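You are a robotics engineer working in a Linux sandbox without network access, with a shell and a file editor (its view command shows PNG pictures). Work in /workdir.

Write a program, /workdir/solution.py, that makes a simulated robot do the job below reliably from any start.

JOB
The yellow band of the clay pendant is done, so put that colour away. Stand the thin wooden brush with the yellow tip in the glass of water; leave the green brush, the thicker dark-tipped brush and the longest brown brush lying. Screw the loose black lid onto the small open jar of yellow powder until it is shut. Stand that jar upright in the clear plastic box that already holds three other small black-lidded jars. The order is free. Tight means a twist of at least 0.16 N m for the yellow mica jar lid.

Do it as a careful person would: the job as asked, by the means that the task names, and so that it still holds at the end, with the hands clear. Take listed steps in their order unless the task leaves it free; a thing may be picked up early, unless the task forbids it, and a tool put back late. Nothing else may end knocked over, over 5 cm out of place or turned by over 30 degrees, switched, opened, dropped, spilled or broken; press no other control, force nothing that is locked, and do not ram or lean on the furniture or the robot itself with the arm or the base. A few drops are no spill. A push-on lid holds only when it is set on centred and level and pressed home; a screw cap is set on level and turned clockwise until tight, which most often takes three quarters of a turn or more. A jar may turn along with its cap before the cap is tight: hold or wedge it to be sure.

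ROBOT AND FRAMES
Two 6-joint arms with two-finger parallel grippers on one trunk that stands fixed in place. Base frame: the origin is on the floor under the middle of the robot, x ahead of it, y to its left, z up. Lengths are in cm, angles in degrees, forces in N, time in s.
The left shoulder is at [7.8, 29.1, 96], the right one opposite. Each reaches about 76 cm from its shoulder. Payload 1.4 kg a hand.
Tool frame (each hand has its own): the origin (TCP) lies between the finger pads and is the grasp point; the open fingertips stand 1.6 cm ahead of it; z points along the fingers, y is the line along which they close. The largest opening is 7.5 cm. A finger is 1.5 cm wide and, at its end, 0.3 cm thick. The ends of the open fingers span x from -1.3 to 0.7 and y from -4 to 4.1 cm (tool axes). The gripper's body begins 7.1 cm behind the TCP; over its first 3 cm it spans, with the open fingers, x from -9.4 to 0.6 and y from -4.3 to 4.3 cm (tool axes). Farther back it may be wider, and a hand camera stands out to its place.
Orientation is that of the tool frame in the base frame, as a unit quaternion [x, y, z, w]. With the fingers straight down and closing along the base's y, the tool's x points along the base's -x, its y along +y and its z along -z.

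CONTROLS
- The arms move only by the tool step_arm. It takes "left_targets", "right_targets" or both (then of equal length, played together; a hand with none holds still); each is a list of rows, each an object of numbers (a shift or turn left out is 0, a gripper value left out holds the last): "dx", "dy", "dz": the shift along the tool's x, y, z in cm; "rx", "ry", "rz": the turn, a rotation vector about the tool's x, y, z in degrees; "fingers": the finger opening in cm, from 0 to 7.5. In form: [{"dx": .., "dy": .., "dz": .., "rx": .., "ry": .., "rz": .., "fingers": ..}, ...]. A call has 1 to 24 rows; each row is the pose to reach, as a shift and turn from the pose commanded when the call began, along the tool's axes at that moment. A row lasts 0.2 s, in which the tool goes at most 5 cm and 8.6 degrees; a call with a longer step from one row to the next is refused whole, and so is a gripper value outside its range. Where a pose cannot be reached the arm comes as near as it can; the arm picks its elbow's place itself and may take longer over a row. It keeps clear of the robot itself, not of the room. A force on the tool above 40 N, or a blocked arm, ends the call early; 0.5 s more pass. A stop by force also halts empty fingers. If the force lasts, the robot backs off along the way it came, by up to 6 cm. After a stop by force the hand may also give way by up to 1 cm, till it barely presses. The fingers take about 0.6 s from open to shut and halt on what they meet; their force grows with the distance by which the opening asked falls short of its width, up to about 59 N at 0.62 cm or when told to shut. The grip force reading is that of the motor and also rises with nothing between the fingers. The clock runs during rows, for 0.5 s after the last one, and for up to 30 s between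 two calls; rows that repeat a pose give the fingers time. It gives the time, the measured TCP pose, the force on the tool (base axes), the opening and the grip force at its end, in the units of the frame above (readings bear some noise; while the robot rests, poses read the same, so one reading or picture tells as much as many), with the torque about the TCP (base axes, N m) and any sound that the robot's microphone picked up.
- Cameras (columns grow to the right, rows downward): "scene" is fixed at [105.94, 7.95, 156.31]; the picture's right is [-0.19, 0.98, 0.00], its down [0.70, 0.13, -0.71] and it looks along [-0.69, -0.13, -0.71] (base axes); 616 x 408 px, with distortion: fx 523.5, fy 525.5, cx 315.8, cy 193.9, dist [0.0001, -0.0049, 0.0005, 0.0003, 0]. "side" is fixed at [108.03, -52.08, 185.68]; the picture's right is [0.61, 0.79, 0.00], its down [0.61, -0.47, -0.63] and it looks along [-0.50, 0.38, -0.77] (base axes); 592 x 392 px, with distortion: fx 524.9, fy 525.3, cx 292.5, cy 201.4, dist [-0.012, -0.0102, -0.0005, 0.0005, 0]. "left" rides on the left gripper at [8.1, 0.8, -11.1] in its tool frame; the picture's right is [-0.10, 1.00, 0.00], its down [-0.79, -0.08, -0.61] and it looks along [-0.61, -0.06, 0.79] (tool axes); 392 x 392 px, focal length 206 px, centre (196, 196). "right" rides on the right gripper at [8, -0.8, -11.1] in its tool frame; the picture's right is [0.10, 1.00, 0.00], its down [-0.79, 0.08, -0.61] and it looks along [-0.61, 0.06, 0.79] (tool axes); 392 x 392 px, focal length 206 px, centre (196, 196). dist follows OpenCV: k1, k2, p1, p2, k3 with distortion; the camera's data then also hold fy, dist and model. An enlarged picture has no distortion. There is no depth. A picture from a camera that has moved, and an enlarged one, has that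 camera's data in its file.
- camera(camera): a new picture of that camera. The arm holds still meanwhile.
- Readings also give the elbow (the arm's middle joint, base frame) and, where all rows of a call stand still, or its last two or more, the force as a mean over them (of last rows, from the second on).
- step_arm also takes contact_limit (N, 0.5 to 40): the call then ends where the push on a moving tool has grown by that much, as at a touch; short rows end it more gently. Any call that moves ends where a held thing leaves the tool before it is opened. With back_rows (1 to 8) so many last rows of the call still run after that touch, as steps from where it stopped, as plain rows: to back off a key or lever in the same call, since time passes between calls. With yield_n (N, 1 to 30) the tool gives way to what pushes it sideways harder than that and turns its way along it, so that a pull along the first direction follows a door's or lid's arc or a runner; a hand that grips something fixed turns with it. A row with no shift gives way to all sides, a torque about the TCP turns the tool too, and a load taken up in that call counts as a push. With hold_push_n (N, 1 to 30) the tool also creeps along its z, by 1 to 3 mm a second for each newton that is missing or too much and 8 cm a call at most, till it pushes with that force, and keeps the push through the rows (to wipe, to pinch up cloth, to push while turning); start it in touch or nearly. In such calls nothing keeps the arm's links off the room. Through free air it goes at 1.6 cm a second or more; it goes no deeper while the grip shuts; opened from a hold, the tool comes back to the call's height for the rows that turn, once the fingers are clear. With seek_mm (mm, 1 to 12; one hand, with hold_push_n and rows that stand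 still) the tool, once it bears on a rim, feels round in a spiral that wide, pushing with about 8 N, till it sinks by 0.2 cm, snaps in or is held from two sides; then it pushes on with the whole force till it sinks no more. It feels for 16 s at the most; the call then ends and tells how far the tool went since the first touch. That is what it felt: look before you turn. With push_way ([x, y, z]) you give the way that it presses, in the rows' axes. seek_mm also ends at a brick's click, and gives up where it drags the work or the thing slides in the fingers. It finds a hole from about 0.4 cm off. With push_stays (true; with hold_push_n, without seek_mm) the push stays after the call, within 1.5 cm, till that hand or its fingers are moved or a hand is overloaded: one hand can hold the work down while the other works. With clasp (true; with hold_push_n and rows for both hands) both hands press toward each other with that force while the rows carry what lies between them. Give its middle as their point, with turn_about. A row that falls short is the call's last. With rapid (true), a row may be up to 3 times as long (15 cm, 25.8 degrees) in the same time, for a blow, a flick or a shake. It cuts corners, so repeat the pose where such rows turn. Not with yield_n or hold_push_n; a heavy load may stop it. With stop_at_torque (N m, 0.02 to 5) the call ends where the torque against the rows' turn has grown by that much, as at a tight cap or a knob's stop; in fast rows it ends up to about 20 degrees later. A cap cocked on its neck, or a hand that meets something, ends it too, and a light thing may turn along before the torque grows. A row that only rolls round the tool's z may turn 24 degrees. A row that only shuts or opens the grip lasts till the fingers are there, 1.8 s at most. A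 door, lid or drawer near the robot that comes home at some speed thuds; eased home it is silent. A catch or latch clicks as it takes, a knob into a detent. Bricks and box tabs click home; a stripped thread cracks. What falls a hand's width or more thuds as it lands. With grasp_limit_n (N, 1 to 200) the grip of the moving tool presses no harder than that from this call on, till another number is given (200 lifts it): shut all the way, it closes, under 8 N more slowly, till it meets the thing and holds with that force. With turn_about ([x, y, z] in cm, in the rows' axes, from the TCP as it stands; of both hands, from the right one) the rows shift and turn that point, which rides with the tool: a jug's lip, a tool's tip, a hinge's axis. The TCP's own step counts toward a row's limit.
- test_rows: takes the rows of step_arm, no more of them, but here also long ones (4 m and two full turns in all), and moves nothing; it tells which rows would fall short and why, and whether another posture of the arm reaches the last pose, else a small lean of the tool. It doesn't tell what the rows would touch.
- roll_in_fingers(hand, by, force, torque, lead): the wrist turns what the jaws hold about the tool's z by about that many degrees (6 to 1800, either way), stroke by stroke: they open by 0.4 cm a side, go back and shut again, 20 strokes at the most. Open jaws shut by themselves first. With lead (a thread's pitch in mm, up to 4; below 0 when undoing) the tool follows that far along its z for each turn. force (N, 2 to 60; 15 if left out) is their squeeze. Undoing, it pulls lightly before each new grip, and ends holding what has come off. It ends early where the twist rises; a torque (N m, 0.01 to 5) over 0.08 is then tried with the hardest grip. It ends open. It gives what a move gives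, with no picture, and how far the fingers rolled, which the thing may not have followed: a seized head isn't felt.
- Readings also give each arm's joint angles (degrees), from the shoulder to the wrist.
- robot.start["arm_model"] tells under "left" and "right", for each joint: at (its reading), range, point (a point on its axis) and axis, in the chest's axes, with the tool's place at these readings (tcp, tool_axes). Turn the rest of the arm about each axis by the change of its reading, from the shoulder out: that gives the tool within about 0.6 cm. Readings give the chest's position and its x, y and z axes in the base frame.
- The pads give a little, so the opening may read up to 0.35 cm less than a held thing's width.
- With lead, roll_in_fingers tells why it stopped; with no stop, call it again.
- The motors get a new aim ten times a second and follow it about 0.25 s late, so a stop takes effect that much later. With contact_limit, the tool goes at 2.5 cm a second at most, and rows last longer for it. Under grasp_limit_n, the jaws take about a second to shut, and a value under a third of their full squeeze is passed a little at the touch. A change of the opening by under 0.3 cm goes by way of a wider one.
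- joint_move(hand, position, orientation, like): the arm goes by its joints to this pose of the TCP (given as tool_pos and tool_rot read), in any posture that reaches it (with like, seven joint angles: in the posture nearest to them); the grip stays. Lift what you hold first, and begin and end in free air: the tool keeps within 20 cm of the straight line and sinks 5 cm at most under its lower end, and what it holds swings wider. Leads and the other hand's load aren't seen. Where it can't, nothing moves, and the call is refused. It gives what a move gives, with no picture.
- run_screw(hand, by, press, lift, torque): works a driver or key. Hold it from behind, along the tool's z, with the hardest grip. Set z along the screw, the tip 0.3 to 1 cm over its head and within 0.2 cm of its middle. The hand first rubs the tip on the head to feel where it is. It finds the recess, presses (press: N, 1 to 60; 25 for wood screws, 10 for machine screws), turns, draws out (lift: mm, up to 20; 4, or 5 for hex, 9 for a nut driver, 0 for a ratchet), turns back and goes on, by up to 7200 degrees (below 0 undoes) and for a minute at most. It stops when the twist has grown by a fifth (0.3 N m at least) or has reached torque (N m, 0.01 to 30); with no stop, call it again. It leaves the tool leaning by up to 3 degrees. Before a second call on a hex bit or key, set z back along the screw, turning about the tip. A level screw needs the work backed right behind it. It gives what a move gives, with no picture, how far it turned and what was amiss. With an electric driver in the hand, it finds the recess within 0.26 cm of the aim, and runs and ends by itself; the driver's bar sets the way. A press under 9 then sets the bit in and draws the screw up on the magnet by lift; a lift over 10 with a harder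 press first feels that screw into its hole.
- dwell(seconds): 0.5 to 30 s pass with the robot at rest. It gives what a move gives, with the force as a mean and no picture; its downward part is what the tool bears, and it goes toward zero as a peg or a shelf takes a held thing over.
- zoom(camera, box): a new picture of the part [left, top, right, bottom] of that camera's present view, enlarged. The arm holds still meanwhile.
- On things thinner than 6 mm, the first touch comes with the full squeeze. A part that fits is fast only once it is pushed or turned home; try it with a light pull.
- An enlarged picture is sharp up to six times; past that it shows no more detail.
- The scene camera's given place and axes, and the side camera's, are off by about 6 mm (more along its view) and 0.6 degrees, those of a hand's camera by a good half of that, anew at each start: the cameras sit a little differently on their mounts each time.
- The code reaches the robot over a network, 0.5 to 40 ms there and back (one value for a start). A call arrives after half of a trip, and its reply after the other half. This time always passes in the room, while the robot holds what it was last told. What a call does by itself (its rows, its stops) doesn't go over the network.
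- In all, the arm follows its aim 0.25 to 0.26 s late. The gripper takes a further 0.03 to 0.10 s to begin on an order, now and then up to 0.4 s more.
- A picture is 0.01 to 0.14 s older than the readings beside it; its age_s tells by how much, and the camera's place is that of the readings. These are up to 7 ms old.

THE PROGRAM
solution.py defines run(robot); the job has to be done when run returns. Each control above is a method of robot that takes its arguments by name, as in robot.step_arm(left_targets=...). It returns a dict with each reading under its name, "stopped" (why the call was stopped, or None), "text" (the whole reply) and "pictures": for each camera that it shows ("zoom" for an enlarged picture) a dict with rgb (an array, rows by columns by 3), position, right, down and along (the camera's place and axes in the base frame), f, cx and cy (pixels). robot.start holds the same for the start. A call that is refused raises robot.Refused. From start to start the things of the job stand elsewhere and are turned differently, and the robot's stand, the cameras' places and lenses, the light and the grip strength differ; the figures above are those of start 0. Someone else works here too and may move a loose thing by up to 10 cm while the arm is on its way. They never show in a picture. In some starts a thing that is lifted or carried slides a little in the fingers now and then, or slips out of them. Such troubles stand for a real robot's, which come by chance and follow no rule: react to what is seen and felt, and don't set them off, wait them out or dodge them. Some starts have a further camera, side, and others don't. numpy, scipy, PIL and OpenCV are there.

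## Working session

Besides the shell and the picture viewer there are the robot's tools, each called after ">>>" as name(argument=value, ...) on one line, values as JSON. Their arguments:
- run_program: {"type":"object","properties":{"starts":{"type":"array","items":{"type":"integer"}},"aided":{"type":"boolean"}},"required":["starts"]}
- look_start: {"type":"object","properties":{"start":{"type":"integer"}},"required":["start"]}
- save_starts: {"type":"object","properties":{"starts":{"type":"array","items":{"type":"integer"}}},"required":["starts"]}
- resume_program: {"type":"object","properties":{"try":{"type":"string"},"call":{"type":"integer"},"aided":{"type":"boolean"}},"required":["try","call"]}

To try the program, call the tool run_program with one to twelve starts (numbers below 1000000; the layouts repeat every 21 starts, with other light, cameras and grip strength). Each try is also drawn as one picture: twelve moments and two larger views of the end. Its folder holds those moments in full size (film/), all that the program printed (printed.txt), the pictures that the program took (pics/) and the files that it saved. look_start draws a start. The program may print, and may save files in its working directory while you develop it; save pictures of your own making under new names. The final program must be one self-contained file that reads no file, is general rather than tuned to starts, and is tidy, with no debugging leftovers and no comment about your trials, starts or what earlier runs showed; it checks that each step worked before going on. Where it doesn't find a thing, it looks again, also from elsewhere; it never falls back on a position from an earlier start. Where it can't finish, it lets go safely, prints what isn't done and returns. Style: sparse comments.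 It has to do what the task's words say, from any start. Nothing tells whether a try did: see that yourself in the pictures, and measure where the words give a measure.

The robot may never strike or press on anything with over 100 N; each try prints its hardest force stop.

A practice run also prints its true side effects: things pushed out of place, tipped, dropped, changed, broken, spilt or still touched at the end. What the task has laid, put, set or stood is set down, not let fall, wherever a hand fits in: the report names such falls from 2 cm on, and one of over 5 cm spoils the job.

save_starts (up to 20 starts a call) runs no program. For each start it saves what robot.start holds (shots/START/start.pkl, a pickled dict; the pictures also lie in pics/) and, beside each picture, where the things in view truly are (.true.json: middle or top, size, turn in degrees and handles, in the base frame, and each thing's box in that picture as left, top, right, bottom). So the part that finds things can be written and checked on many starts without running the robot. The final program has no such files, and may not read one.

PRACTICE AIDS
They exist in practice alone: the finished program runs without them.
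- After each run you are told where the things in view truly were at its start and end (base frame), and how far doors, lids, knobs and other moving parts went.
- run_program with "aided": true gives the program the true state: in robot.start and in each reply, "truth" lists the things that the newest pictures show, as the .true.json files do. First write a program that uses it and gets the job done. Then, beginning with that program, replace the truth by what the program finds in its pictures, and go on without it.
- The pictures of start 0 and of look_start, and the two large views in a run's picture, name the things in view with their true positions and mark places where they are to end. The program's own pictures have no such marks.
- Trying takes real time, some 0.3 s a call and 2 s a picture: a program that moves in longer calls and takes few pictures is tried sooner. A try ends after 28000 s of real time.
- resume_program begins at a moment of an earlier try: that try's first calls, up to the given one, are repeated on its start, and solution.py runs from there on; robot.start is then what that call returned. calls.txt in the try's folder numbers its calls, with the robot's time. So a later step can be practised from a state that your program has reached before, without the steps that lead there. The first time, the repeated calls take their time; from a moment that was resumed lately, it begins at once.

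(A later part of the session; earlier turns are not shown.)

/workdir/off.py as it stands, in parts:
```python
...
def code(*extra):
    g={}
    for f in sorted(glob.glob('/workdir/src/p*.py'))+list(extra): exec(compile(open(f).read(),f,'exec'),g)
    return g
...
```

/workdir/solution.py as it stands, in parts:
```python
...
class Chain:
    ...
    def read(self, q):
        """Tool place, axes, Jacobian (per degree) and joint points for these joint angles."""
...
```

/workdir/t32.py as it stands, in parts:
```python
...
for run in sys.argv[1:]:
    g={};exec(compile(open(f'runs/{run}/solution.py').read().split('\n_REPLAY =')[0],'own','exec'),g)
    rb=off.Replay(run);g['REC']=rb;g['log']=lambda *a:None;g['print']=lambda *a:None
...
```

```bash
cd /workdir && cat src/p6_things.py
```

```text
# ---------------------------------------------------------------- finding things

def covered(views):
    """The part of the searched area that the scene camera's view (the first) shows."""
    grid = Grid(1)
    row, column, rows, columns = cv2.boundingRect(np.uint8(views[0].top(WORKTOP, grid)[1].T))
    return grid.x + row, grid.x + row + rows - 1, grid.y + column, grid.y + column + columns - 1


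def merged(views, z, grid):
    """The median of the views laid onto the level z."""
    tops = [view.top(z, grid) for view in views]
    stack = np.sort([np.where(valid[..., None], rgb, np.uint8(255)) for rgb, valid in tops], 0)
    count = np.sum([valid for _, valid in tops], 0)[None, ..., None]
    middle = [np.take_along_axis(stack, k, 0)[0] for k in (np.maximum(count - 1, 0) // 2, count // 2 % len(views))]
    return np.mean(middle, 0, dtype=np.float32)


def edge_field(views, z, grid):
    """The edges that the views agree on at the level z, as complex numbers with twice the angle of their normals."""
    total, count = np.zeros(grid.shape, np.complex64), np.zeros(grid.shape, np.float32)
    for view in views:
        rgb, valid = view.top(z, grid)
        valid = cv2.erode(np.uint8(valid), np.ones((5, 5))) > 0
        if valid.any():
            tone = tones(rgb, 0.6)
            a, b = cv2.Sobel(tone, -1, 0, 1), cv2.Sobel(tone, -1, 1, 0)
            aa, bb, ab = (cv2.GaussianBlur(m @ np.ones(3, np.float32), (0, 0), 0.8) for m in (a * a, b * b, a * b))
            total += valid * (aa - bb + 2j * ab) / (aa + bb + 3 * np.median((aa + bb)[valid]) + 1e-3)
            count += valid
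    return total / (count + 1)


def peaks(score, grid, z, spacing, least):
    """The local maxima above least, best first, as (score, place)."""
    size = 2 * int(spacing * grid.res) + 1
    rows, columns = np.nonzero((score == cv2.dilate(score, np.ones((size, size)))) & (score > least))
    order = np.argsort(-score[rows, columns])[:12]
    return list(zip(score[rows, columns][order], grid.place(rows[order], columns[order], z)))


def circles(views, z, radius, least):
    """The likeliest centres of a circle on the level z, with their scores."""
    grid = Grid(8, covered(views))
    field, steps = edge_field(views, z, grid), np.arange(-int(radius + 1) * 8, int(radius + 1) * 8 + 1) / 8
    offset = steps[:, None] + 1j * steps
    kernel = np.exp(-((np.abs(offset) - radius) / 0.12) ** 2 + 2j * np.angle(offset))
    score = sum(cv2.filter2D(np.float32(part(field)), -1, part(kernel)) for part in (np.real, np.imag))
    return peaks(score / np.abs(kernel).sum(), grid, z, 1.0, least)


def colours(views, points):
    """Per view that shows most of these points, their colours."""
    seen = [(view, view.pixel(points)) for view in views]
    return [view.sample(view.rgb, pixels)[view.shows(pixels)] for view, pixels in seen if view.shows(pixels).mean() > 0.6]


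def disc(centre, radii):
    return np.concatenate([ring(centre, radius, 20)[0] for radius in radii])


def yellowness(views, points):
    """How far the colour at these points leans from blue or grey toward yellow, in the sharper views."""
    means = [np.float32(rgb).mean(0) + 6 for rgb in colours(views, points)]
    return np.percentile([(rgb[:2].min() - rgb[2]) / rgb.max() for rgb in means] or [0], 70)


def is_black(views, top):
    """Whether the disc of a lid is dark; in some views it may glare."""
    points = disc(top, (0.5, 0.9, 1.3))
    shades = [np.median(rgb.max(1)) for rgb in colours(views, points)]
    return np.percentile(shades or [255], 30) < 70 and yellowness(views, points) < 0.4


def closed_jars(views, level, least=0.36):
    return [(s, top) for s, top in circles(views, level + 0.1 + CLOSED_HEIGHT, LID_RADIUS, least) if is_black(views, top)]


def find_lid(views, level):
    jars = closed_jars(views, level)
    for score, top in circles(views, level + 0.1 + LID_HEIGHT, LID_RADIUS, 0.43):
        if is_black(views, top) and all(s < score or apart(top, jar) > 2.5 for s, jar in jars):
            return top
    return None


def find_jar(views, level):
    mouths = circles(views, level + 0.05 + JAR_HEIGHT, 1.5, 0.4)
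    return next((top for _, top in mouths if yellowness(views, disc(top - 0.6 * UP, (0.5, 1.0))) > 0.4), None)


def find_glass(views, level):
    return next((rim for _, rim in circles(views, level + 0.1 + GLASS_HEIGHT, GLASS_RADIUS - 0.1, 0.28)), None)


def darkness(views, z, grid):
    """For each cell of the level z, the part of the views that show something black there."""
    tops = [(rgb.max(2), valid) for rgb, valid in (view.top(z, grid) for view in views) if valid.any()]
    votes = sum(valid & (shade < 0.42 * np.percentile(shade[valid], 65)) for shade, valid in tops)
    return np.float32(votes / (sum(valid for _, valid in tops) + 0.5))


def rectangle(yaw, size):
    return np.array([(1, 1), (1, -1), (-1, -1), (-1, 1)]) * size / 2 @ heading(np.array([yaw, yaw + 90]))


def find_box(views, level):
    """The corners of the clear box's rim: the best rectangle, free on its outside, around a heap of black things."""
    coarse, fine = Grid(3, covered(views)), Grid(10, covered(views))
    dark = cv2.morphologyEx(darkness(views, level + 2.5, coarse), cv2.MORPH_TOPHAT, np.ones((19, 19)))
    heaps = cv2.filter2D(dark, -1, np.float32(cv2.getStructuringElement(cv2.MORPH_ELLIPSE, (29, 29)))) / coarse.res ** 2
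    field = edge_field(views, level + BOX_HEIGHT, fine)
    field = cv2.GaussianBlur(np.dstack([field.real, field.imag]).astype(np.float32), (0, 0), 2)

    def along(corners, yaw):
        sides = np.linspace(corners, np.roll(corners, -1, 1), 16, axis=2)[:, :, 1:-1]
        return (fine.sample(field, sides.reshape(-1, 56, 3)) @ heading(2 * yaw)[:2]).reshape(-1, 4, 14)

    best, found = 0.06, None
    for area, heap in peaks(cv2.GaussianBlur(heaps, (0, 0), 3), coarse, level + BOX_HEIGHT, 5, 4):
        centres = Grid.around(heap, 4.5, 3).places(heap[2]).reshape(-1, 1, 3)
        for yaw in range(0, 180, 2):
            rim, outside = (along(centres + rectangle(yaw, BOX_SIZE + more), yaw) for more in (0, 3))
            sides = rim.mean(2) * [1, -1, 1, -1] - 0.5 * np.abs(outside).mean(2)
            score = np.maximum(sides, 0).prod(1) ** 0.25 * min(area / 22, 1)
            if score.max() > best:
                best, found = score.max(), centres[score.argmax()] + rectangle(yaw, BOX_SIZE)
    return found


def ridge(middle, one_side, other_side):
    """How much the middle stands out from two sides that are alike."""
    standing = np.sqrt(np.maximum(((middle - one_side) * (middle - other_side)).sum(-1), 0))
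    return np.maximum(standing - 0.6 * np.linalg.norm(one_side - other_side, axis=-1), 0)


def align_rod(tone, ends, reach):
    """Shift the ends of a line sideways until it runs along the middle of a rod; tone gives the colour at points."""
    across = unit(np.cross(ends[1] - ends[0], UP))
    for step in (0.1, 0.025):
        shifts = np.array(list(itertools.product(np.arange(-reach, reach + step / 2, step), repeat=2)))
        lines = ends + shifts[..., None] * across
        points = np.linspace(lines[:, 0], lines[:, 1], 40, axis=1)
        sides = [tone(points + offset * across) for offset in (-0.6, 0.6)]
        score = np.mean([ridge(tone(points + offset * across), *sides).mean(1) for offset in (-0.3, -0.15, 0, 0.15, 0.3)], 0)
        ends, reach = lines[score.argmax()], 0.1
    return ends, float(score.max())


def extend_rod(tone, ends):
    """The ends of the rod along which this line runs; it may touch something on one side."""
    way, steps = unit(ends[1] - ends[0]), np.arange(-30, 30, 0.1)
    points, across = ends.mean(0) + steps[:, None] * way, np.cross(way, UP)
    standing = np.max([np.linalg.norm(tone(points + near * across) - tone(points + far * across), axis=-1)
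                       for near, far in ((-0.05, -0.65), (0.05, 0.65))], 0)
    on = np.uint8(standing > 0.3 * np.median(standing[270:330]) + 0.03)
    runs = np.cumsum(1 - cv2.morphologyEx(on[None], cv2.MORPH_CLOSE, np.ones((1, 5)))[0])
    return points[np.flatnonzero((runs == np.median(runs[290:311])) | (np.abs(steps) < 0.5))[[0, -1]]]


def find_rods(views, level):
    """The ends of all thin straight things that lie on the worktop."""
    grid, z = Grid(10, covered(views)), level + ROD_HEIGHT
    image = tones(merged(views, z, grid))

    def tone(points):
        return grid.sample(image, points)

    places = grid.places(z)
    strength = np.max([ridge(image, tone(places - 0.6 * way), tone(places + 0.6 * way)) for way in heading(np.arange(0, 180, 15))], 0)
    lines = cv2.HoughLinesP(np.uint8(strength > 0.25), 1, np.pi / 360, 60, minLineLength=75, maxLineGap=6)
    lines = [] if lines is None else [grid.place(line[1::2], line[::2], z) for line in lines[:, 0]]
    rods = []

    def is_new(ends):
        return all(Post(rod, 0).clearance(ends.mean(0)[None]) > 0.7 for rod in rods)

    for ends in filter(is_new, sorted(lines, key=lambda ends: -apart(*ends))):
        for reach in (0.5, 0.2):
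            ends = extend_rod(tone, align_rod(tone, ends, reach)[0])
        if 7 < apart(*ends) < 32 and is_new(ends) and np.median(grid.sample(strength, np.linspace(*ends, 40))) > 0.16:
            rods.append(ends)
    return rods


def yellow_tip(views, tip, way):
    """How clearly a rod begins with yellow bristles ahead of a grey ferrule."""
    bristles, ferrule = (yellowness(views, tip + np.linspace(*part, 8)[:, None] * way) for part in ((0.3, 1.1), (1.8, 3.2)))
    return bristles - max(ferrule, 0.15)


def find_brush(views, level):
    """The tip and the far end of the brush with the yellow tip."""
    best, found = 0.18, None
    for rod in find_rods(views, level):
        for tip, end in (rod, rod[::-1]):
            way = unit(end - tip)
            score = yellow_tip(views, tip, way) * np.exp(-((apart(tip, end) - BRUSH_LENGTH) / 5) ** 2)
            if score > best:
                best, found = score, np.array([tip, tip + BRUSH_LENGTH * way])
    return found


def locate_brush(view, ends):
    """The brush, lined up with what a close view shows of it; or None."""
    image, line = tones(view.rgb), np.linspace(*ends, 81)
    shown = np.flatnonzero(view.shows(view.pixel(line)))
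    if len(shown) < 24:
        return None
    part, score = align_rod(lambda points: view.sample(image, view.pixel(points)), line[shown[[0, -1]]], 0.9)
    way = unit(part[1] - part[0])
    tip = part[0] - apart(ends[0], line[shown[0]]) * way
    log("brush seen", view.arm, score, yellow_tip([view], tip, way))
    return np.array([tip, tip + BRUSH_LENGTH * way]) if score > 0.2 and yellow_tip([view], tip, way) > 0.12 else None


def rod_scores(views, firsts, lasts):
    """For lines in space, how well the views show a rod along each."""
    points, total, count = np.linspace(firsts, lasts, 20, axis=1), 0, 0
    for view in views:
        across, image = unit(np.cross(points - view.C, (lasts - firsts)[:, None])), tones(view.rgb)
        middle, *sides = (view.pixel(points + k * across) for k in (0, -0.65, 0.65))
        standing, shown = ridge(*(view.sample(image, pixels) for pixels in (middle, *sides))), view.shows(middle)
        total, count = total + (np.minimum(standing, 0.4) * shown).sum(1), count + shown.sum(1)
    return total / np.maximum(count, 6 * len(views) + 10)


def holds_brush(views, rim):
    """Whether a brush leans out of the glass."""
    around, aside, rise = (a.ravel() for a in np.meshgrid(np.arange(0, 360, 3), np.arange(-20, 21, 4), np.radians(np.arange(49, 66, 2.5))))
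    ways = heading(around + aside) * np.cos(rise)[:, None] + UP * np.sin(rise)[:, None]
    firsts = rim + (GLASS_RADIUS - 0.6) * heading(around)
    scores = rod_scores(views, firsts + ways, firsts + 10 * ways)
    log("leaning", views[1].arm, scores.max(), around[scores.argmax()], aside[scores.argmax()], np.degrees(rise[scores.argmax()]))
    return scores.max() > 0.22


FINDERS = {"glass": find_glass, "jar": find_jar, "lid": find_lid, "brush": find_brush, "box": find_box}
```

```bash
cd /workdir && sed -n 1,330p src/p7_job.py
```

```text
# ---------------------------------------------------------------- the job

# viewpoints of the hands: x, y, z, yaw, tilt
TOURS = {"left": [(29, 16, 100, 0, 0), (40, 24, 95, 10, 0), (50, 14, 93, -20, 18), (41, 6, 93.5, -35, 8), (39, 14, 93, -85, 0), (42, 16, 93, 45, 0)],
         "right": [(31, -12, 100, 0, 0), (42, -22, 96, 0, 5), (54, -16, 95, 10, 25), (52, -2, 94, 35, 32), (42, -4, 95, 40, 15)]}
PARK = {"left": np.array([26.0, 30, 100]), "right": np.array([26.0, -30, 100])}
YAWS = range(-180, 180, 10)
TOUR_SHIFTS = np.array([(0, 0, 0), (-4, 4, 2), (2, -4, 4)])
CRUISE, HIGH_CRUISE = 14.0, 25.0
OPENING = 4.6
LID_GRIP, BODY_GRIP = -0.45, 0.9    # how far the grasp point lies under a thing's top
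BRUSH_RISE = 59


def yaw_of(R):
    return bearing(np.cross(R[:, 1], UP))


def centre_of(place):
    return np.reshape(place, (-1, 3)).mean(0)


def moved(a, b):
    """How far the corners of one place lie from those of another."""
    return max(min(apart(p, q) for q in np.reshape(b, (-1, 3))) for p in np.reshape(a, (-1, 3)))


def depth_in(corners, point):
    """How far a point lies inside an outline; negative outside."""
    return cv2.pointPolygonTest(np.float32(corners[:, :2]), (float(point[0]), float(point[1])), True)


class Hold:
    """A thing in a hand: its reference point and axes in the tool frame, and where it was taken from."""

    def __init__(self, name, arm, place):
        self.name, self.arm, self.home = name, arm, place
        self.point, self.axes = arm.R.T @ (place - arm.p), arm.R.T
        self.pose, self.gap = (arm.p, arm.R), arm.gap

    @property
    def place(self):
        return self.arm.p + self.arm.R @ self.point

    @property
    def lost(self):
        return self.arm.gap < 0.5 * self.gap

    def check(self):
        if self.lost:
            raise Trouble(f"the {self.name} slipped out of the fingers")

    def upright(self, yaw):
        """The hand's attitude that holds the thing as it lay, at that yaw."""
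        return turn([0, 0, yaw - yaw_of(self.axes.T)]) @ self.axes.T

    def measure_lid(self, view):
        """Update where a black lid sits in the fingers, from this hand's view."""
        self.check()
        top = locate(view, lid_edges, self.place, self.arm.R @ self.axes, 1.0, 0.8)
        log("in hand", self.arm, -1 if top is None else self.arm.R.T @ (top - self.place))
        if top is not None:
            self.point = self.arm.R.T @ (top - self.arm.p)

    def measure_brush(self, view):
        """Update the brush from the other hand's view if it has swung in the fingers; returns whether it has."""
        arm, way = self.arm, self.axes[:, 0]
        pivot = self.point + (APEX - self.point) @ way * way
        angles, shifts = (a.ravel() for a in np.meshgrid(np.arange(-50, 50, 1.5), np.arange(-2, 2, 0.15)))
        swings = turn(angles[:, None] * [0, 1, 0])
        ways, pivots = swings @ way, pivot + shifts[:, None] * (swings @ self.axes[:, 2])
        scores = rod_scores([view], *(arm.p + (pivots - length * ways) @ arm.R.T for length in (1, 8)))
        best = scores.argmax()
        log("swung", arm, scores[best], angles[best], shifts[best], scores[np.abs(angles - angles[best]) > 8].max())
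        if scores[best] < max(scores[np.abs(angles) < 4].max() + 0.05, 0.28):
            return False
        self.point, self.axes = pivot + swings[best] @ (self.point - pivot), swings[best] @ self.axes
        return True

    def hide_in(self, view):
        if self.name != "brush":
            axes = self.arm.R @ self.axes
            depths = 0, LID_HEIGHT if self.name == "lid" else CLOSED_HEIGHT
            view.hide(np.concatenate([ring(self.place - depth * axes[:, 2], LID_RADIUS + 0.1, axes=axes)[0] for depth in depths]))


class Job:
    def __init__(self, robot):
        self.robot = robot
        self.left, self.right = self.arms = Arm(robot, "left"), Arm(robot, "right")
        self.overhead = Overhead(robot)
        self.level, self.relief = WORKTOP, None
        self.known, self.last_seen, self.other_jars = dict.fromkeys(FINDERS), {}, None
        self.hold, self.box_views, self.shifts = None, {}, itertools.cycle(TOUR_SHIFTS)
        self.capped = self.tight = self.brush_released = self.brush_stands = False

    @property
    def cruise(self):
        return HIGH_CRUISE if self.brush_released else CRUISE

    # ------------------------------------------------------------ looking

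    def tour(self, arm, shift):
        views, tips = [], []
        for x, y, z, yaw, tilt in TOURS[arm.side]:
            p = np.array([x, y, z + self.cruise - CRUISE]) + shift
            arm.swing(p, arm.leaning(p, attitude(yaw, tilt)))
            views.append(arm.look())
            if self.hold and self.hold.arm is arm:
                self.hold.hide_in(views[-1])
            if self.relief is None:
                tips.append(arm.look([98, 100, 294, 296]))
        if tips:
            place_camera(arm, tips)
        self.park(arm)
        return views

    def survey(self):
        """Look at the worktop from many sides, other ones each time, calibrate the arms by it and find everything."""
        for arm in self.arms:
            self.park(arm)
        shift = next(self.shifts)
        views = [self.overhead.look()] + self.tour(self.left, shift) + self.tour(self.right, shift)
        for reach in (9, 3.5):
            spots = calibrate(views, self.arms, View(self.robot.start["pictures"]["scene"]), reach)
        self.overhead.C, self.overhead.R = views[0].C, views[0].R
        self.level = float(np.percentile(spots[:, 2], 30))
        self.relief = Relief(views, self.level)
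        found = {name: find(views, self.level) for name, find in FINDERS.items()}
        if self.other_jars is None:
            self.other_jars = [top for _, top in closed_jars(views, self.level, 0.25)]
        if found["jar"] is not None:
            self.capped = self.tight = False
        elif self.capped:
            tops = [top for _, top in closed_jars(views, self.level) if all(apart(top, other) > 1.5 for other in self.other_jars)]
            found.update(lid=None, jar=min(tops, key=lambda top: apart(top, self.last_seen["jar"]), default=None))
        for k, ends in enumerate(find_rods(views, self.level)):
            is_brush = found["brush"] is not None and Post(found["brush"], 0).clearance(ends.mean(0)[None]) < 0.6
            if not is_brush and (found["box"] is None or depth_in(found["box"], ends.mean(0)) < -1):
                self.relief.add(k, Post(ends + 0.35 * UP, 0.35))
        for name, place in found.items():
            self.note(name, None if self.hold and self.hold.name == name else place)
        if found["box"] is not None:
            self.relief.add_contents(views, found["box"])
        if self.brush_released:
            self.brush_stands = found["glass"] is not None and holds_brush(views, found["glass"])
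        elif found["box"] is not None:
            for arm in self.arms:
                self.box_views[arm] = self.watch(arm, centre_of(found["box"]), 9)
                self.park(arm)
        log("survey", self.left, self.level, *[centre_of(p) if p is not None else -1 for p in found.values()])

    def note(self, name, place):
        """Keep where a thing is, or with None that this isn't known."""
        self.known[name] = place
        self.relief.posts.pop(name, None)
        if place is not None:
            self.last_seen[name] = place
            if name == "box":
                self.relief.paint(place, 0.8, BOX_HEIGHT)
            elif name == "brush":
                self.relief.add(name, Post(place + 0.35 * UP, 0.35))
            else:
                self.relief.add(name, Post(place, GLASS_RADIUS if name == "glass" else LID_RADIUS))

    def need(self, name):
        """Where a thing is; if that isn't known, it is looked for, also from other viewpoints."""
        for _ in TOUR_SHIFTS:
            if self.known[name] is None:
                self.survey()
        if self.known[name] is None:
            raise Trouble(f"the {name} was not found")
        return self.known[name]

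    def other(self, arm):
        return self.right if arm is self.left else self.left

    def watch(self, arm, point, radius):
        """An enlarged view of a place from an idle hand, which keeps to its own side."""
        side, clear_of_fingers = np.sign(PARK[arm.side][1]), turn([0, -12, 0]) @ UP
        p = np.array([28, side * np.clip(side * point[1] + 23, 25, 40), self.level + 25])
        attitudes = [attitude(yaw, tilt) for yaw in range(-70, 80, 10) for tilt in range(10, 80, 5)]
        attitudes.sort(key=lambda R: -R @ clear_of_fingers @ unit(point - p - R @ arm.eye))
        self.rise(arm)
        arm.swing(p, next((R for R in attitudes if arm.reaches(p, R)), attitude(0, 30)))
        return arm.look_at(point, radius)

    def approach(self, name, go, measure):
        """Bring a hand to a thing and measure it from there; follows it if it has been moved meanwhile."""
        last = None
        for _ in range(5):
            place = self.need(name)
            arm = go(place)
            seen = measure(arm, place)
            log("approach " + name, arm, -1 if seen is None else moved(seen, place))
            if seen is None and last is not None and moved(place, last) < 0.8:
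                seen = place
            self.note(name, seen)
            if seen is not None and moved(seen, place) < 1:
                return arm, seen
            print(f"The {name} is not seen where it was; looking again.")
            last = place
        raise Trouble(f"the {name} could not be seen from close by")

    # ------------------------------------------------------------ moving

    def choose(self, options, gap, but=(), most=70):
        """Of options (cost, arm, poses, ...), the one in reach whose poses crowd other things least; or None."""
        points = hand_points(gap)
        costs = [o[0] + max(self.relief.crowding(points @ R.T + p, but) for p, R in o[2]) for o in options]
        for k in np.argsort(costs):
            if costs[k] < most and all(options[k][1].reaches(*pose) for pose in options[k][2]):
                return options[k]
        return None

    def rise(self, arm, height=0.0):
        up = at_height(arm.p, self.level + max(height, self.cruise))
        if arm.p[2] < up[2] - 1.5:
            arm.glide(up, arm.leaning(up, arm.R))

    def park(self, arm):
        if apart(arm.p, PARK[arm.side]) > 5:
            self.rise(arm)
            p = PARK[arm.side] + max(self.cruise - 20, 0) * UP
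            arm.swing(p, arm.leaning(p, attitude(0)))

    def travel(self, arm, p, R, fingers=None):
        self.park(self.other(arm))
        if apart(arm.p, p) > 2.5 or abs(wrap(yaw_of(arm.R) - yaw_of(R))) > 100 or fingers is not None:
            self.rise(arm)
            over = at_height(p, max(p[2], self.level + self.cruise))
            arm.swing(over, arm.leaning(over, R), fingers)
        if self.hold:
            self.hold.check()
        arm.glide(p, R)
        arm.trim(p, R, 0.25)

    # ------------------------------------------------------------ round things

    def edges(self, name):
        return jar_edges if name == "jar" and not self.capped else lid_edges

    def grasp(self, name, top, arms, tilts, depth):
        """The best grip on a lid or jar: (cost, arm, poses); or None."""
        options = []
        for arm, yaw, tilt in itertools.product(arms, YAWS, tilts):
            if abs(wrap(yaw - bearing(top - arm.chain.points[0]))) < 110:
                R = attitude(yaw, tilt)
                p = top - 0.2 * R[:, 0] - depth * UP
                options.append((0.2 * tilt, arm, [(p, R), (p + 3 * UP, R)]))
        return self.choose(options, OPENING, but=[name])

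    def take(self, name, arms, tilts, depth):
        plan = {}

        def go(top):
            grasp = self.grasp(name, top, arms, tilts, depth)
            if grasp is None:
                raise Trouble(f"there is no way to grip the {name}")
            _, arm, ((p, R), hover) = grasp
            plan.update(offset=p - top, R=R)
            self.travel(arm, *hover, fingers=OPENING)
            return arm

        arm, top = self.approach(name, go, lambda arm, top: locate(arm.look_at(top - UP, 4.5), self.edges(name), top))
        arm.move(top + plan["offset"], plan["R"], within=0.15)
        arm.grip(0, 200)
        self.note(name, None)
        if not 2.9 < arm.gap < 3.9:
            arm.grip(OPENING)
            raise Trouble(f"the fingers missed the {name}")
        self.hold = Hold(name, arm, top)
        arm.move(arm.p + 3 * UP, plan["R"])
        self.hold.check()

    def release(self, gap):
        arm, self.hold = self.hold.arm, None
        arm.relax()
        arm.grip(gap)

    def set_down(self, top, yaw):
        """Lower the held thing until it stands with its top there, let go and see where it stands."""
        hold, arm = self.hold, self.hold.arm
        if self.edges(hold.name) is lid_edges:
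            hold.measure_lid(arm.look_at(hold.place - UP, 4))
        R = hold.upright(yaw)
        p = top - R @ hold.point
        arm.move(p + 0.6 * UP, R, within=0.2)
        hold.check()
        arm.press(p - 0.4 * UP, R)
        log("set down", arm, hold.place - top)
        self.release(OPENING)
        arm.glide(at_height(arm.p, p[2] + 3), arm.leaning(at_height(arm.p, p[2] + 3), R))
        self.last_seen[hold.name] = top
        self.note(hold.name, locate(arm.look_at(top - UP, 4.5), self.edges(hold.name), top))
        log("stands", arm, -1 if self.known[hold.name] is None else self.known[hold.name] - top)

    def put(self, suits=lambda top: True):
        """Stand the held thing on a free spot near where it was taken, if possible on one that suits."""
        hold, arm = self.hold, self.hold.arm
        height = LID_HEIGHT if hold.name == "lid" else CLOSED_HEIGHT if self.capped else JAR_HEIGHT
        spots = [hold.home, *ring(hold.home, 0.7, 8)[0], *self.relief.free_spots(2.2)]
        tops = [at_height(spot, self.level + 0.1 + height) for spot in spots]
        base = ring(-height * UP, LID_RADIUS, 16)[0]
        tops.sort(key=lambda top: self.relief.crowding(top + base) + apart(top, hold.home))
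        for test in (suits, lambda top: True):
            for top in tops[:80]:
                attitudes = [hold.upright(yaw) for yaw in YAWS if abs(wrap(yaw - bearing(top - arm.chain.points[0]))) < 110]
                choice = self.choose([(0, arm, [(top - R @ hold.point + rise * UP, R) for rise in (0, 3)]) for R in attitudes], OPENING, most=25)
                if choice and test(top):
                    self.travel(arm, *choice[2][1])
                    return self.set_down(top, yaw_of(choice[2][0][1]))
        raise Trouble(f"there is no room to set the {hold.name} down")

    def bring_near(self, name, suits, depth):
        """Move a thing to a place that suits, unless it has one."""
        if not suits(self.need(name)):
            self.take(name, self.arms, range(0, 50, 8), depth)
            self.put(suits)

    # ------------------------------------------------------------ closing the jar

    def twist(self, top):
        """The left hand's best quarter turn over the jar: (cost, arm, poses); or None."""
        p = top + 1.1 * UP
        options = [(abs(wrap(yaw - 45 - bearing(top - self.left.chain.points[0]))) / -45, self.left,
                    [(p, attitude(yaw - a)) for a in (0, 45, 90)] + [(top + 4.6 * UP + 1.5 * heading(yaw), attitude(yaw))]) for yaw in YAWS]
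        return self.choose(options, 3.6, but=["jar", "lid"])

    def cap_jar(self):
```

```bash
cd /workdir && sed -n 331,640p src/p7_job.py; cat dlog.py devwrap.py
```

```text
        """Press the lid on the jar's mouth until the jar comes up with it."""
        arm, plan = self.left, {}
        if self.hold is None:
            self.bring_near("jar", self.twist, BODY_GRIP)
            self.bring_near("lid", lambda top: self.grasp("lid", top, [arm], [0], LID_GRIP), LID_GRIP)
            self.take("lid", [arm], [0], LID_GRIP)
        hold = self.hold

        def go(top):
            twist = self.twist(top)
            if twist is None:
                raise Trouble("the hand cannot turn the lid where the jar stands")
            p, plan["R"] = twist[2][-1]
            self.travel(arm, p, plan["R"])
            return arm

        def measure(arm, top):
            view = arm.look_at((top + hold.place) / 2 - 0.5 * UP, 5)
            hold.measure_lid(view)
            hold.hide_in(view)
            return locate(view, jar_edges, top)

        for count in range(8):
            _, top = self.approach("jar", go, measure)
            self.seat_lid(top + 0.035 * count * heading(137 * count), plan["R"])
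            arm.move(at_height(arm.p, top[2] + 3.5), attitude(yaw_of(arm.R)), speed=1)
            self.note("jar", measure(go(top), top))
            if self.known["jar"] is None:
                self.capped, hold.name, hold.home = True, "jar", top
                return
        raise Trouble("the lid does not go onto the jar")

    def seat_lid(self, top, R):
        """Press the lid lightly on the jar's mouth and twist it a little, so that it sinks into the thread."""
        arm, hold = self.left, self.hold
        on_rim = top + LID_HEIGHT * UP
        arm.move(on_rim + 0.4 * UP - R @ hold.point, R, within=0.1)
        hold.check()
        arm.press(on_rim - 0.6 * UP - R @ hold.point, R, speed=0.15)
        for _ in range(3):
            sunk = on_rim[2] - hold.place[2]
            log("twist", arm, sunk, (hold.place - top)[:2])
            aim = at_height(top + 0.5 * (top - hold.place), on_rim[2] - np.clip(sunk, 0, 0.9) - 0.6)
            arm.screw(aim - R @ hold.point, R, aim, 7 if sunk > 0.65 else 15, step=3.0, pressing=True)
            R = turn([0, 0, -15]) @ R
            if sunk > 0.65:
                break
        log("seated", arm, on_rim[2] - hold.place[2], (hold.place - top)[:2])

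    def meeting(self):
        """Attitudes and a place in the air at which the left hand turns the lid and the right holds the jar's foot."""
        options = []
        for x, y, rise, way in itertools.product((35, 38, 41, 44), (10, 15, 20), (19, 21, 23), (80, 90, 100)):
            p, lean = np.array([x, y, self.level + rise]), turn(35 * np.cross(UP, heading(way)))
            turning = [(p, lean @ attitude(way - 35 - a)) for a in (0, 45, 90)]
            R = attitude(way, 90)
            holding = [(p - 3.9 * lean[:, 2] - back * R[:, 2], R) for back in (0, 3, 6, 9)]
            options.append((0.3 * rise - 0.1 * x + abs(way - 90) / 10, self.right, holding, turning))
        while options:
            choice = self.choose(options, 6.5)
            if choice is None:
                break
            if all(self.left.reaches(*pose) for pose in choice[3]):
                return *choice[3][0], choice[2][0][1]
            options = [o for o in options if o is not choice]
        raise Trouble("the hands have no room to meet")

    def hold_foot(self, foot, R):
        """Shut the right hand on the jar under the left; returns where it holds, or None if no jar hangs there."""
        right, axis = self.right, -self.left.R[:, 2]
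        for _ in range(3):
            right.move(foot, R, within=0.15, speed=1)
            right.grip(0, 200)
            log("foot", right)
            if 3.15 < right.gap < 3.65:
                return foot
            foot = foot + (0.35 if right.gap < 3.4 else -0.35) * axis
            right.grip(5.5)
        return None

    def tighten(self):
        """Turn the lid, which carries the jar, against the right hand until it stops twice in a row."""
        left, right, hold = self.left, self.right, self.hold
        p, R, holding = self.meeting()
        self.travel(left, p, R)
        hold.measure_lid(left.look_at(hold.place + R[:, 2], 4.5))
        foot = hold.place + 3.55 * R[:, 2]
        back = foot - 9 * holding[:, 2]
        try:
            right.swing(back + 8 * UP, holding, fingers=6.5)
            right.move(back, holding)
            right.move(foot - 4.5 * holding[:, 2], holding)
            stopped = False
            for _ in range(9):
                foot = self.hold_foot(foot, holding)
                hold.check()
                if foot is None:
                    self.capped, hold.name = False, "lid"
                    return
                went = left.screw(left.p, R, hold.place, 90, step=3.0, pressing=True, stop_at_torque=0.3)
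                log("turn", left, went)
                hold.check()
                if stopped and left.stopped and went < 25:
                    self.tight = True
                    return
                stopped = bool(left.stopped)
                right.grip(5.5)
                left.screw(left.p, left.R, hold.place, -went)
                left.move(p, R, within=0.2)
            raise Trouble("the lid does not get tight")
        finally:
            right.grip(6)
            right.glide(back, holding)
            right.glide(back + 8 * UP, holding)
            self.park(right)

    def close_jar(self):
        self.need("jar")
        if self.capped and not self.tight:
            self.bring_near("jar", lambda top: self.grasp("jar", top, [self.left], [0], LID_GRIP), BODY_GRIP)
            self.take("jar", [self.left], [0], LID_GRIP)
        for _ in range(5):
            if self.tight:
                return
            if not self.capped:
                self.cap_jar()
            self.tighten()
        raise Trouble("the lid does not go onto the jar")

    # ------------------------------------------------------------ the box

    def berth(self, corners, arms, attitudes):
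        """The best place for the jar in the box, for attitudes (tilt, axes): (cost, arm, poses, top, tilt).

        The camera hangs low behind the hand; it is kept toward the robot's middle, where the worktop is seen best.
        """
        origin, a, b = corners[0], corners[1] - corners[0], corners[3] - corners[0]
        steps = [np.linspace(3.7, length - 3.7, int(1.6 * length) - 11) for length in np.linalg.norm([a, b], axis=1)]
        tops = [at_height(origin + i * unit(a) + j * unit(b), self.level + 0.15 + CLOSED_HEIGHT) for i, j in itertools.product(*steps)]
        around = np.concatenate([ring(-2.5 * UP, r, 16)[0] for r in (1.0, 1.9, 2.7)])
        tops = sorted((self.relief.crowding(top + around), k, top) for k, top in enumerate(tops))[:12]
        options = []
        for (cost, _, top), arm, (tilt, R) in itertools.product(tops, arms, attitudes):
            askew = abs(wrap(yaw_of(R) - bearing(corners.mean(0)) / 2))
            if askew < 60:
                options.append((0.3 * (cost + tilt) + askew / 5, arm, [(top + (rise - BODY_GRIP) * UP, R) for rise in (0, 4)], top, tilt))
        choice = self.choose(options, OPENING, but=["jar"])
        if choice is None:
            raise Trouble("there is no room for the jar in the box")
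        return choice

    def is_boxed(self):
        corners, top = self.need("box"), self.need("jar")
        return self.tight and depth_in(corners, top) > 1.0

    def box_jar(self):
        if not self.tight:
            self.close_jar()
        elif self.is_boxed():
            return
        attitudes = [(tilt, attitude(yaw, tilt)) for yaw in YAWS for tilt in (0, 15, 30, 35, 40, 45, 50)]
        _, arm, _, _, tilt = self.berth(self.need("box"), self.arms, attitudes)
        log("berth", arm, tilt)

        def suits(top):
            return self.grasp("jar", top, [arm], range(tilt + 2, 56, 4), BODY_GRIP)

        if self.hold:
            self.put(suits)
        self.bring_near("jar", suits, BODY_GRIP)
        self.take("jar", [arm], range(tilt + 2, 56, 4), BODY_GRIP)
        hold, plan = self.hold, {}

        def go(corners):
            _, _, (_, hover), top, _ = self.berth(corners, [arm], [(0, hold.upright(yaw)) for yaw in range(-180, 180, 5)])
            plan.update(top=top, yaw=yaw_of(hover[1]))
            self.travel(arm, *hover)
            return arm

        def measure(arm, corners):
            idle, centre = self.other(arm), centre_of(corners)
            like = likeness(self.box_views[idle], self.watch(idle, centre, 9), centre - 1.5 * UP)
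            log("box likeness", arm, like)
            return corners if like > 0.5 else None

        self.approach("box", go, measure)
        self.set_down(**plan)
        if not self.is_boxed():
            raise Trouble("the jar does not stand in the box")

    # ------------------------------------------------------------ the brush

    def take_brush(self):
        plan = {}

        def pose(ends, length, tilt):
            way = unit(ends[1] - ends[0])
            R = attitude(bearing(way), tilt)
            return at_height(ends[0] + length * way, self.level + 0.05) - R @ APEX, R

        def go(ends):
            options = []
            for arm, length, tilt in itertools.product(self.arms, (10.5, 11.5, 12.5, 13.5), (10, 20)):
                p, R = pose(ends, length, tilt)
                poses = [(p, R), (p + 3 * UP, R), (p + 5 * UP + 8 * unit(ends[0] - ends[1]), R)]
                options.append((0.1 * tilt + abs(length - 11.5) + apart(p, arm.chain.points[0]) / 10, arm, poses, length, tilt))
            grasp = self.choose(options, 1.9, but=["brush"])
            if grasp is None:
                raise Trouble("there is no way to grip the brush")
            plan.update(length=grasp[3], tilt=grasp[4])
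            self.travel(grasp[1], *grasp[2][2], fingers=1.9)
            return grasp[1]

        arm, ends = self.approach("brush", go, lambda arm, ends: locate_brush(arm.look(), ends))
        p, R = pose(ends, **plan)
        arm.move(p + 3 * UP, R)
        arm.move(p + 0.9 * UP, R, within=0.15)
        arm.press(p - 0.15 * UP, R)
        log("brush down", arm)
        arm.grip(0, 30)
        log("brush grip", arm)
        self.note("brush", None)
        if not 0.15 < arm.gap < 0.9:
            arm.grip(1.9)
            raise Trouble("the fingers missed the brush")
        self.hold = Hold("brush", arm, ends[0])
        self.hold.axes = self.hold.axes @ turn([0, 0, bearing(ends[1] - ends[0])])
        arm.move(arm.p + 3 * UP, R, speed=1)
        self.hold.check()

    def stand_brush(self):
        self.need("glass")
        if self.brush_stands:
            return
        self.take_brush()
        hold, arm, plan = self.hold, self.hold.arm, {}

        def poses(rim, yaw):
            """With the tip over the glass; with the tip on its bottom; drawn back from there."""
            R = turn([0, 0, yaw]) @ turn([0, -BRUSH_RISE, 0]) @ hold.axes.T
            down = rim - (GLASS_DEPTH - 0.2) * UP - 1.9 * heading(yaw) - R @ hold.point
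            return [(rim + 2.2 * UP - R @ hold.point, R), (down, R), (down - 5 * R[:, 2] + UP, R)]

        def go(rim):
            ahead = bearing(rim - arm.chain.points[0])
            choice = self.choose([(abs(wrap(yaw - ahead)) / 30, arm, poses(rim, yaw), yaw) for yaw in YAWS], 3, but=["glass"])
            if choice is None:
                raise Trouble("the hand has no room at the glass")
            plan["yaw"] = choice[3]
            self.rise(arm, 19)
            self.travel(arm, *choice[2][0])
            return arm

        _, rim = self.approach("glass", go, lambda _, rim: locate(self.overhead.look_at(rim, 6, height=8), rim_edges, rim, depth=0))
        if hold.measure_brush(self.watch(self.other(arm), arm.p, 10)):
            go(rim)
        (over, R), (down, _), back = poses(rim, plan["yaw"])
        arm.move(down + unit(over - down), R, speed=1, within=0.2)
        hold.check()
        arm.press(down, R)
        log("in glass", arm)
        self.brush_released = True
        self.release(3)
        arm.move(*back, speed=1)
        self.survey()
        if not self.brush_stands:
            raise Trouble("the brush is not seen standing in the glass")

    def let_go(self):
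        """Put back whatever a hand still holds."""
        hold = self.hold
        if hold is None:
            return
        if hold.lost:
            self.release(5)
        elif hold.name == "brush":
            p, R = hold.pose
            self.rise(hold.arm, 19)
            self.travel(hold.arm, p + 3 * UP, R)
            hold.arm.press(p, R)
            self.release(1.9)
        else:
            self.put()


def attempt(robot, step, aim):
    try:
        step()
        return True
    except (Trouble, robot.Refused, np.linalg.LinAlgError, cv2.error, ValueError) as trouble:
        print(f"While trying to {aim}: {trouble}.")
        return False


def run(robot):
    job = Job(robot)
    for step, aim in ((job.box_jar, "close the jar and stand it in the box"), (job.stand_brush, "stand the brush in the glass")):
        for _ in range(4):
            if attempt(robot, step, aim):
                break
            attempt(robot, job.let_go, "let go")
            job.known = dict.fromkeys(FINDERS)
        else:
            print(f"Not done: {aim}.")
    for arm in job.arms:
        attempt(robot, lambda: job.park(arm), "clear the hands")
def log(tag, a, *more):
    LOG.append(" ".join(map(str, (tag, len(REC.calls), "p", a.p, "tilt", np.round(a.R[:2, 2] * 57.3), "yaw %.0f" % yaw_of(a.R), "F", np.round(next((c[2] for c in REC.calls[::-1] if c[0] == "step_arm" and isinstance(c[2], dict)), REC.start)[a.side + "_force"]), "gap", a.gap, *[np.round(m, 2) for m in more], (a.stopped or "")[17:60]))))
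    open("log.txt", "w").write("\n".join(LOG) + "\n")
LOG = []


# ================================================================ development wrapper
import pickle as _pickle, time as _time, traceback as _tb
np.set_printoptions(suppress=True, linewidth=220, precision=2)
_run = run


class _Recorder:
    def __init__(self, robot, old, upto):
        self._robot, self._old, self._upto, self.calls = robot, old, upto, []
        self.start = old["start"] if old else robot.start
        self.Refused = robot.Refused
        self._warned = False

    def __getattr__(self, name):
        def call(**kw):
            n = len(self.calls)
            if self._old and n < self._upto:
                oname, okw, reply = self._old["calls"][n]
                if oname != name:
                    raise RuntimeError(f"replay diverges at call {n + 1}: {oname} vs {name}")
                if str(okw) != str(kw) and not self._warned:
                    self._warned = True
                    print("replay args differ from call", n + 1)
            else:
                try:
                    reply = getattr(self._robot, name)(**kw)
                except self.Refused as e:
                    reply = e.args
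            self.calls.append((name, kw, reply))
            if isinstance(reply, tuple):
                raise self.Refused(*reply)
            return reply
        return call


def run(robot):
    old = _pickle.load(open(f"/workdir/runs/{_REPLAY[0]}/rec.pkl", "rb")) if _REPLAY else None
    rec = _Recorder(robot, old, _REPLAY[1] if _REPLAY else 0)
    globals()["REC"] = rec
    try:
        _run(rec)
    except Exception:
        print(_tb.format_exc()[-700:])
    finally:
        _pickle.dump({"start": rec.start, "calls": rec.calls}, open("rec.pkl", "wb"))
        print("calls", len(rec.calls))
```

```bash
cd /workdir && cat > build.py <<'EOF'
"""build.py final | dev [extra.py ...] [run:call]"""
import sys,glob,re
mode=sys.argv[1];extra=[a for a in sys.argv[2:] if a.endswith('.py')];rep=[a for a in sys.argv[2:] if ':' in a]
txt='\n\n'.join(open(f).read().strip('\n')+'\n' for f in sorted(glob.glob('src/p*.py'))+extra)
if mode=='dev':
    txt+='\n_REPLAY = %r\n'%((rep[0].split(':')[0],int(rep[0].split(':')[1])) if rep else None,)+open('devwrap.py').read()
else:
    txt=re.sub(r'(?m)^ +log\(.*\n','',txt)
compile(txt,'solution.py','exec');open('solution.py','w').write(txt);print(len(txt.splitlines()),'lines')
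EOF
python3 build.py final && grep -n "log(\|open(\|print(\|pickle\|truth" solution.py; python3 -m pyflakes solution.py 2>&1 | head; cat > lint.py <<'EOF'
import ast,re,collections
src=open('solution.py').read();tree=ast.parse(src)
names=collections.Counter(re.findall(r'[A-Za-z_]\w*',src))
for n in ast.walk(tree):
    if isinstance(n,(ast.FunctionDef,ast.ClassDef)) and names[n.name]<2: print('unused def',n.name)
    if isinstance(n,ast.Attribute) and isinstance(n.ctx,ast.Store):
        if not any(isinstance(m,ast.Attribute) and m.attr==n.attr and isinstance(m.ctx,ast.Load) for m in ast.walk(tree)): print('attr never read',n.attr,n.lineno)
for n in tree.body:
    if isinstance(n,ast.Assign):
        for m in ast.walk(n):
            if isinstance(m,ast.Name) and isinstance(m.ctx,ast.Store) and names[m.id]<2: print('unused const',m.id)
for f in ast.walk(tree):
    if isinstance(f,ast.FunctionDef):
        st={m.id for m in ast.walk(f) if isinstance(m,ast.Name) and isinstance(m.ctx,ast.Store)}|{a.arg for a in f.args.args}
        ld={m.id for m in ast.walk(f) if isinstance(m,ast.Name) and isinstance(m.ctx,ast.Load)}
        u=st-ld-{'_','self','cls'}
        if u: print('unused local',f.name,u)
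print('longest',sorted(map(len,src.splitlines()))[-8:], 'over 130:',sum(len(l)>130 for l in src.splitlines()))
EOF
python3 lint.py
```

```text
1673 lines
545:            & (np.abs(wrap(a["angle"] - b["angle"][j])) < 25) & (np.abs(np.log(a["size"] / b["size"][j])) < 0.45))
649:    return cv2.GaussianBlur(np.log(rgb.astype(np.float32) + 12), (0, 0), blur)
770:            detail = cv2.GaussianBlur(np.log(rgb.astype(np.float32) + 12), (0, 0), 0.7)
1249:            print(f"The {name} is not seen where it was; looking again.")
1658:        print(f"While trying to {aim}: {trouble}.")
1671:            print(f"Not done: {aim}.")
python3.13: No module named pyflakes
unused def on_level
unused local rim_edges {'view'}
longest [135, 138, 139, 140, 141, 144, 145, 149] over 130: 11
```

```bash
cd /workdir && grep -n "\.ray(" solution.py; awk 'length>125{print NR": "$0}' solution.py
```

```text
371:        ray = self.ray(pixels)
632:         change = -np.linalg.solve(D.T @ H @ D + np.diag(spread ** -2.0), D.T @ (g.ravel() - BV @ h.ravel()) + state / spread ** 2)
669:     parts = ring(top, LID_RADIUS - bevel, 60, axes), wall(view, top - bevel * axes[:, 2], LID_RADIUS, LID_HEIGHT - bevel, axes)
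728:     t, across, outer, side = (a.ravel() for a in np.meshgrid([0, 0.08, 0.18, 0.3, 0.45, 0.6, 0.8, 1], [0, 0.5, 1], [0, 1], [-1, 1]))
760:         flat = cv2.morphologyEx(np.uint8(agreement[0] > np.maximum(agreement[2:].max(0), 0.25)), cv2.MORPH_OPEN, np.ones((3, 3)))
780:         return np.round((np.reshape(points, (-1, 3))[:, 1::-1] - [self.grid.y, self.grid.x]) * self.grid.res).astype(np.int32)
801:             self._layers = np.array([cv2.GaussianBlur(np.float32(self.height > 0.75 * rise + 0.1), (0, 0), (0.25 + 0.12 * rise) * self.grid.res)
805:         return float(cost) + sum(post.weight * np.exp(-post.clearance(points) / 0.4) for name, post in self.posts.items() if name not in but)
809:         room = cv2.distanceTransform(np.pad(self.worktop & (self.height < 0.5), 1), cv2.DIST_L2, 5)[1:-1, 1:-1] / self.grid.res
984:     strength = np.max([ridge(image, tone(places - 0.6 * way), tone(places + 0.6 * way)) for way in heading(np.arange(0, 180, 15))], 0)
1043:     around, aside, rise = (a.ravel() for a in np.meshgrid(np.arange(0, 360, 3), np.arange(-20, 21, 4), np.radians(np.arange(49, 66, 2.5))))
1056: TOURS = {"left": [(29, 16, 100, 0, 0), (40, 24, 95, 10, 0), (50, 14, 93, -20, 18), (41, 6, 93.5, -35, 8), (39, 14, 93, -85, 0), (42, 16, 93, 45, 0)],
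1057:          "right": [(31, -12, 100, 0, 0), (42, -22, 96, 0, 5), (54, -16, 95, 10, 25), (52, -2, 94, 35, 32), (42, -4, 95, 40, 15)]}
1134:             view.hide(np.concatenate([ring(self.place - depth * axes[:, 2], LID_RADIUS + 0.1, axes=axes)[0] for depth in depths]))
1185:             tops = [top for _, top in closed_jars(views, self.level) if all(apart(top, other) > 1.5 for other in self.other_jars)]
1355:                 choice = self.choose([(0, arm, [(top - R @ hold.point + rise * UP, R) for rise in (0, 3)]) for R in attitudes], OPENING, most=25)
1373:                     [(p, attitude(yaw - a)) for a in (0, 45, 90)] + [(top + 4.6 * UP + 1.5 * heading(yaw), attitude(yaw))]) for yaw in YAWS]
1511:         tops = [at_height(origin + i * unit(a) + j * unit(b), self.level + 0.15 + CLOSED_HEIGHT) for i, j in itertools.product(*steps)]
1518:                 options.append((0.3 * (cost + tilt) + askew / 5, arm, [(top + (rise - BODY_GRIP) * UP, R) for rise in (0, 4)], top, tilt))
1576:                 options.append((0.1 * tilt + abs(length - 11.5) + apart(p, arm.chain.points[0]) / 10, arm, poses, length, tilt))
1614:             choice = self.choose([(abs(wrap(yaw - ahead)) / 30, arm, poses(rim, yaw), yaw) for yaw in YAWS], 3, but=["glass"])
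1622:         _, rim = self.approach("glass", go, lambda _, rim: locate(self.overhead.look_at(rim, 6, height=8), rim_edges, rim, depth=0))
1664:     for step, aim in ((job.box_jar, "close the jar and stand it in the box"), (job.stand_brush, "stand the brush in the glass")):
```

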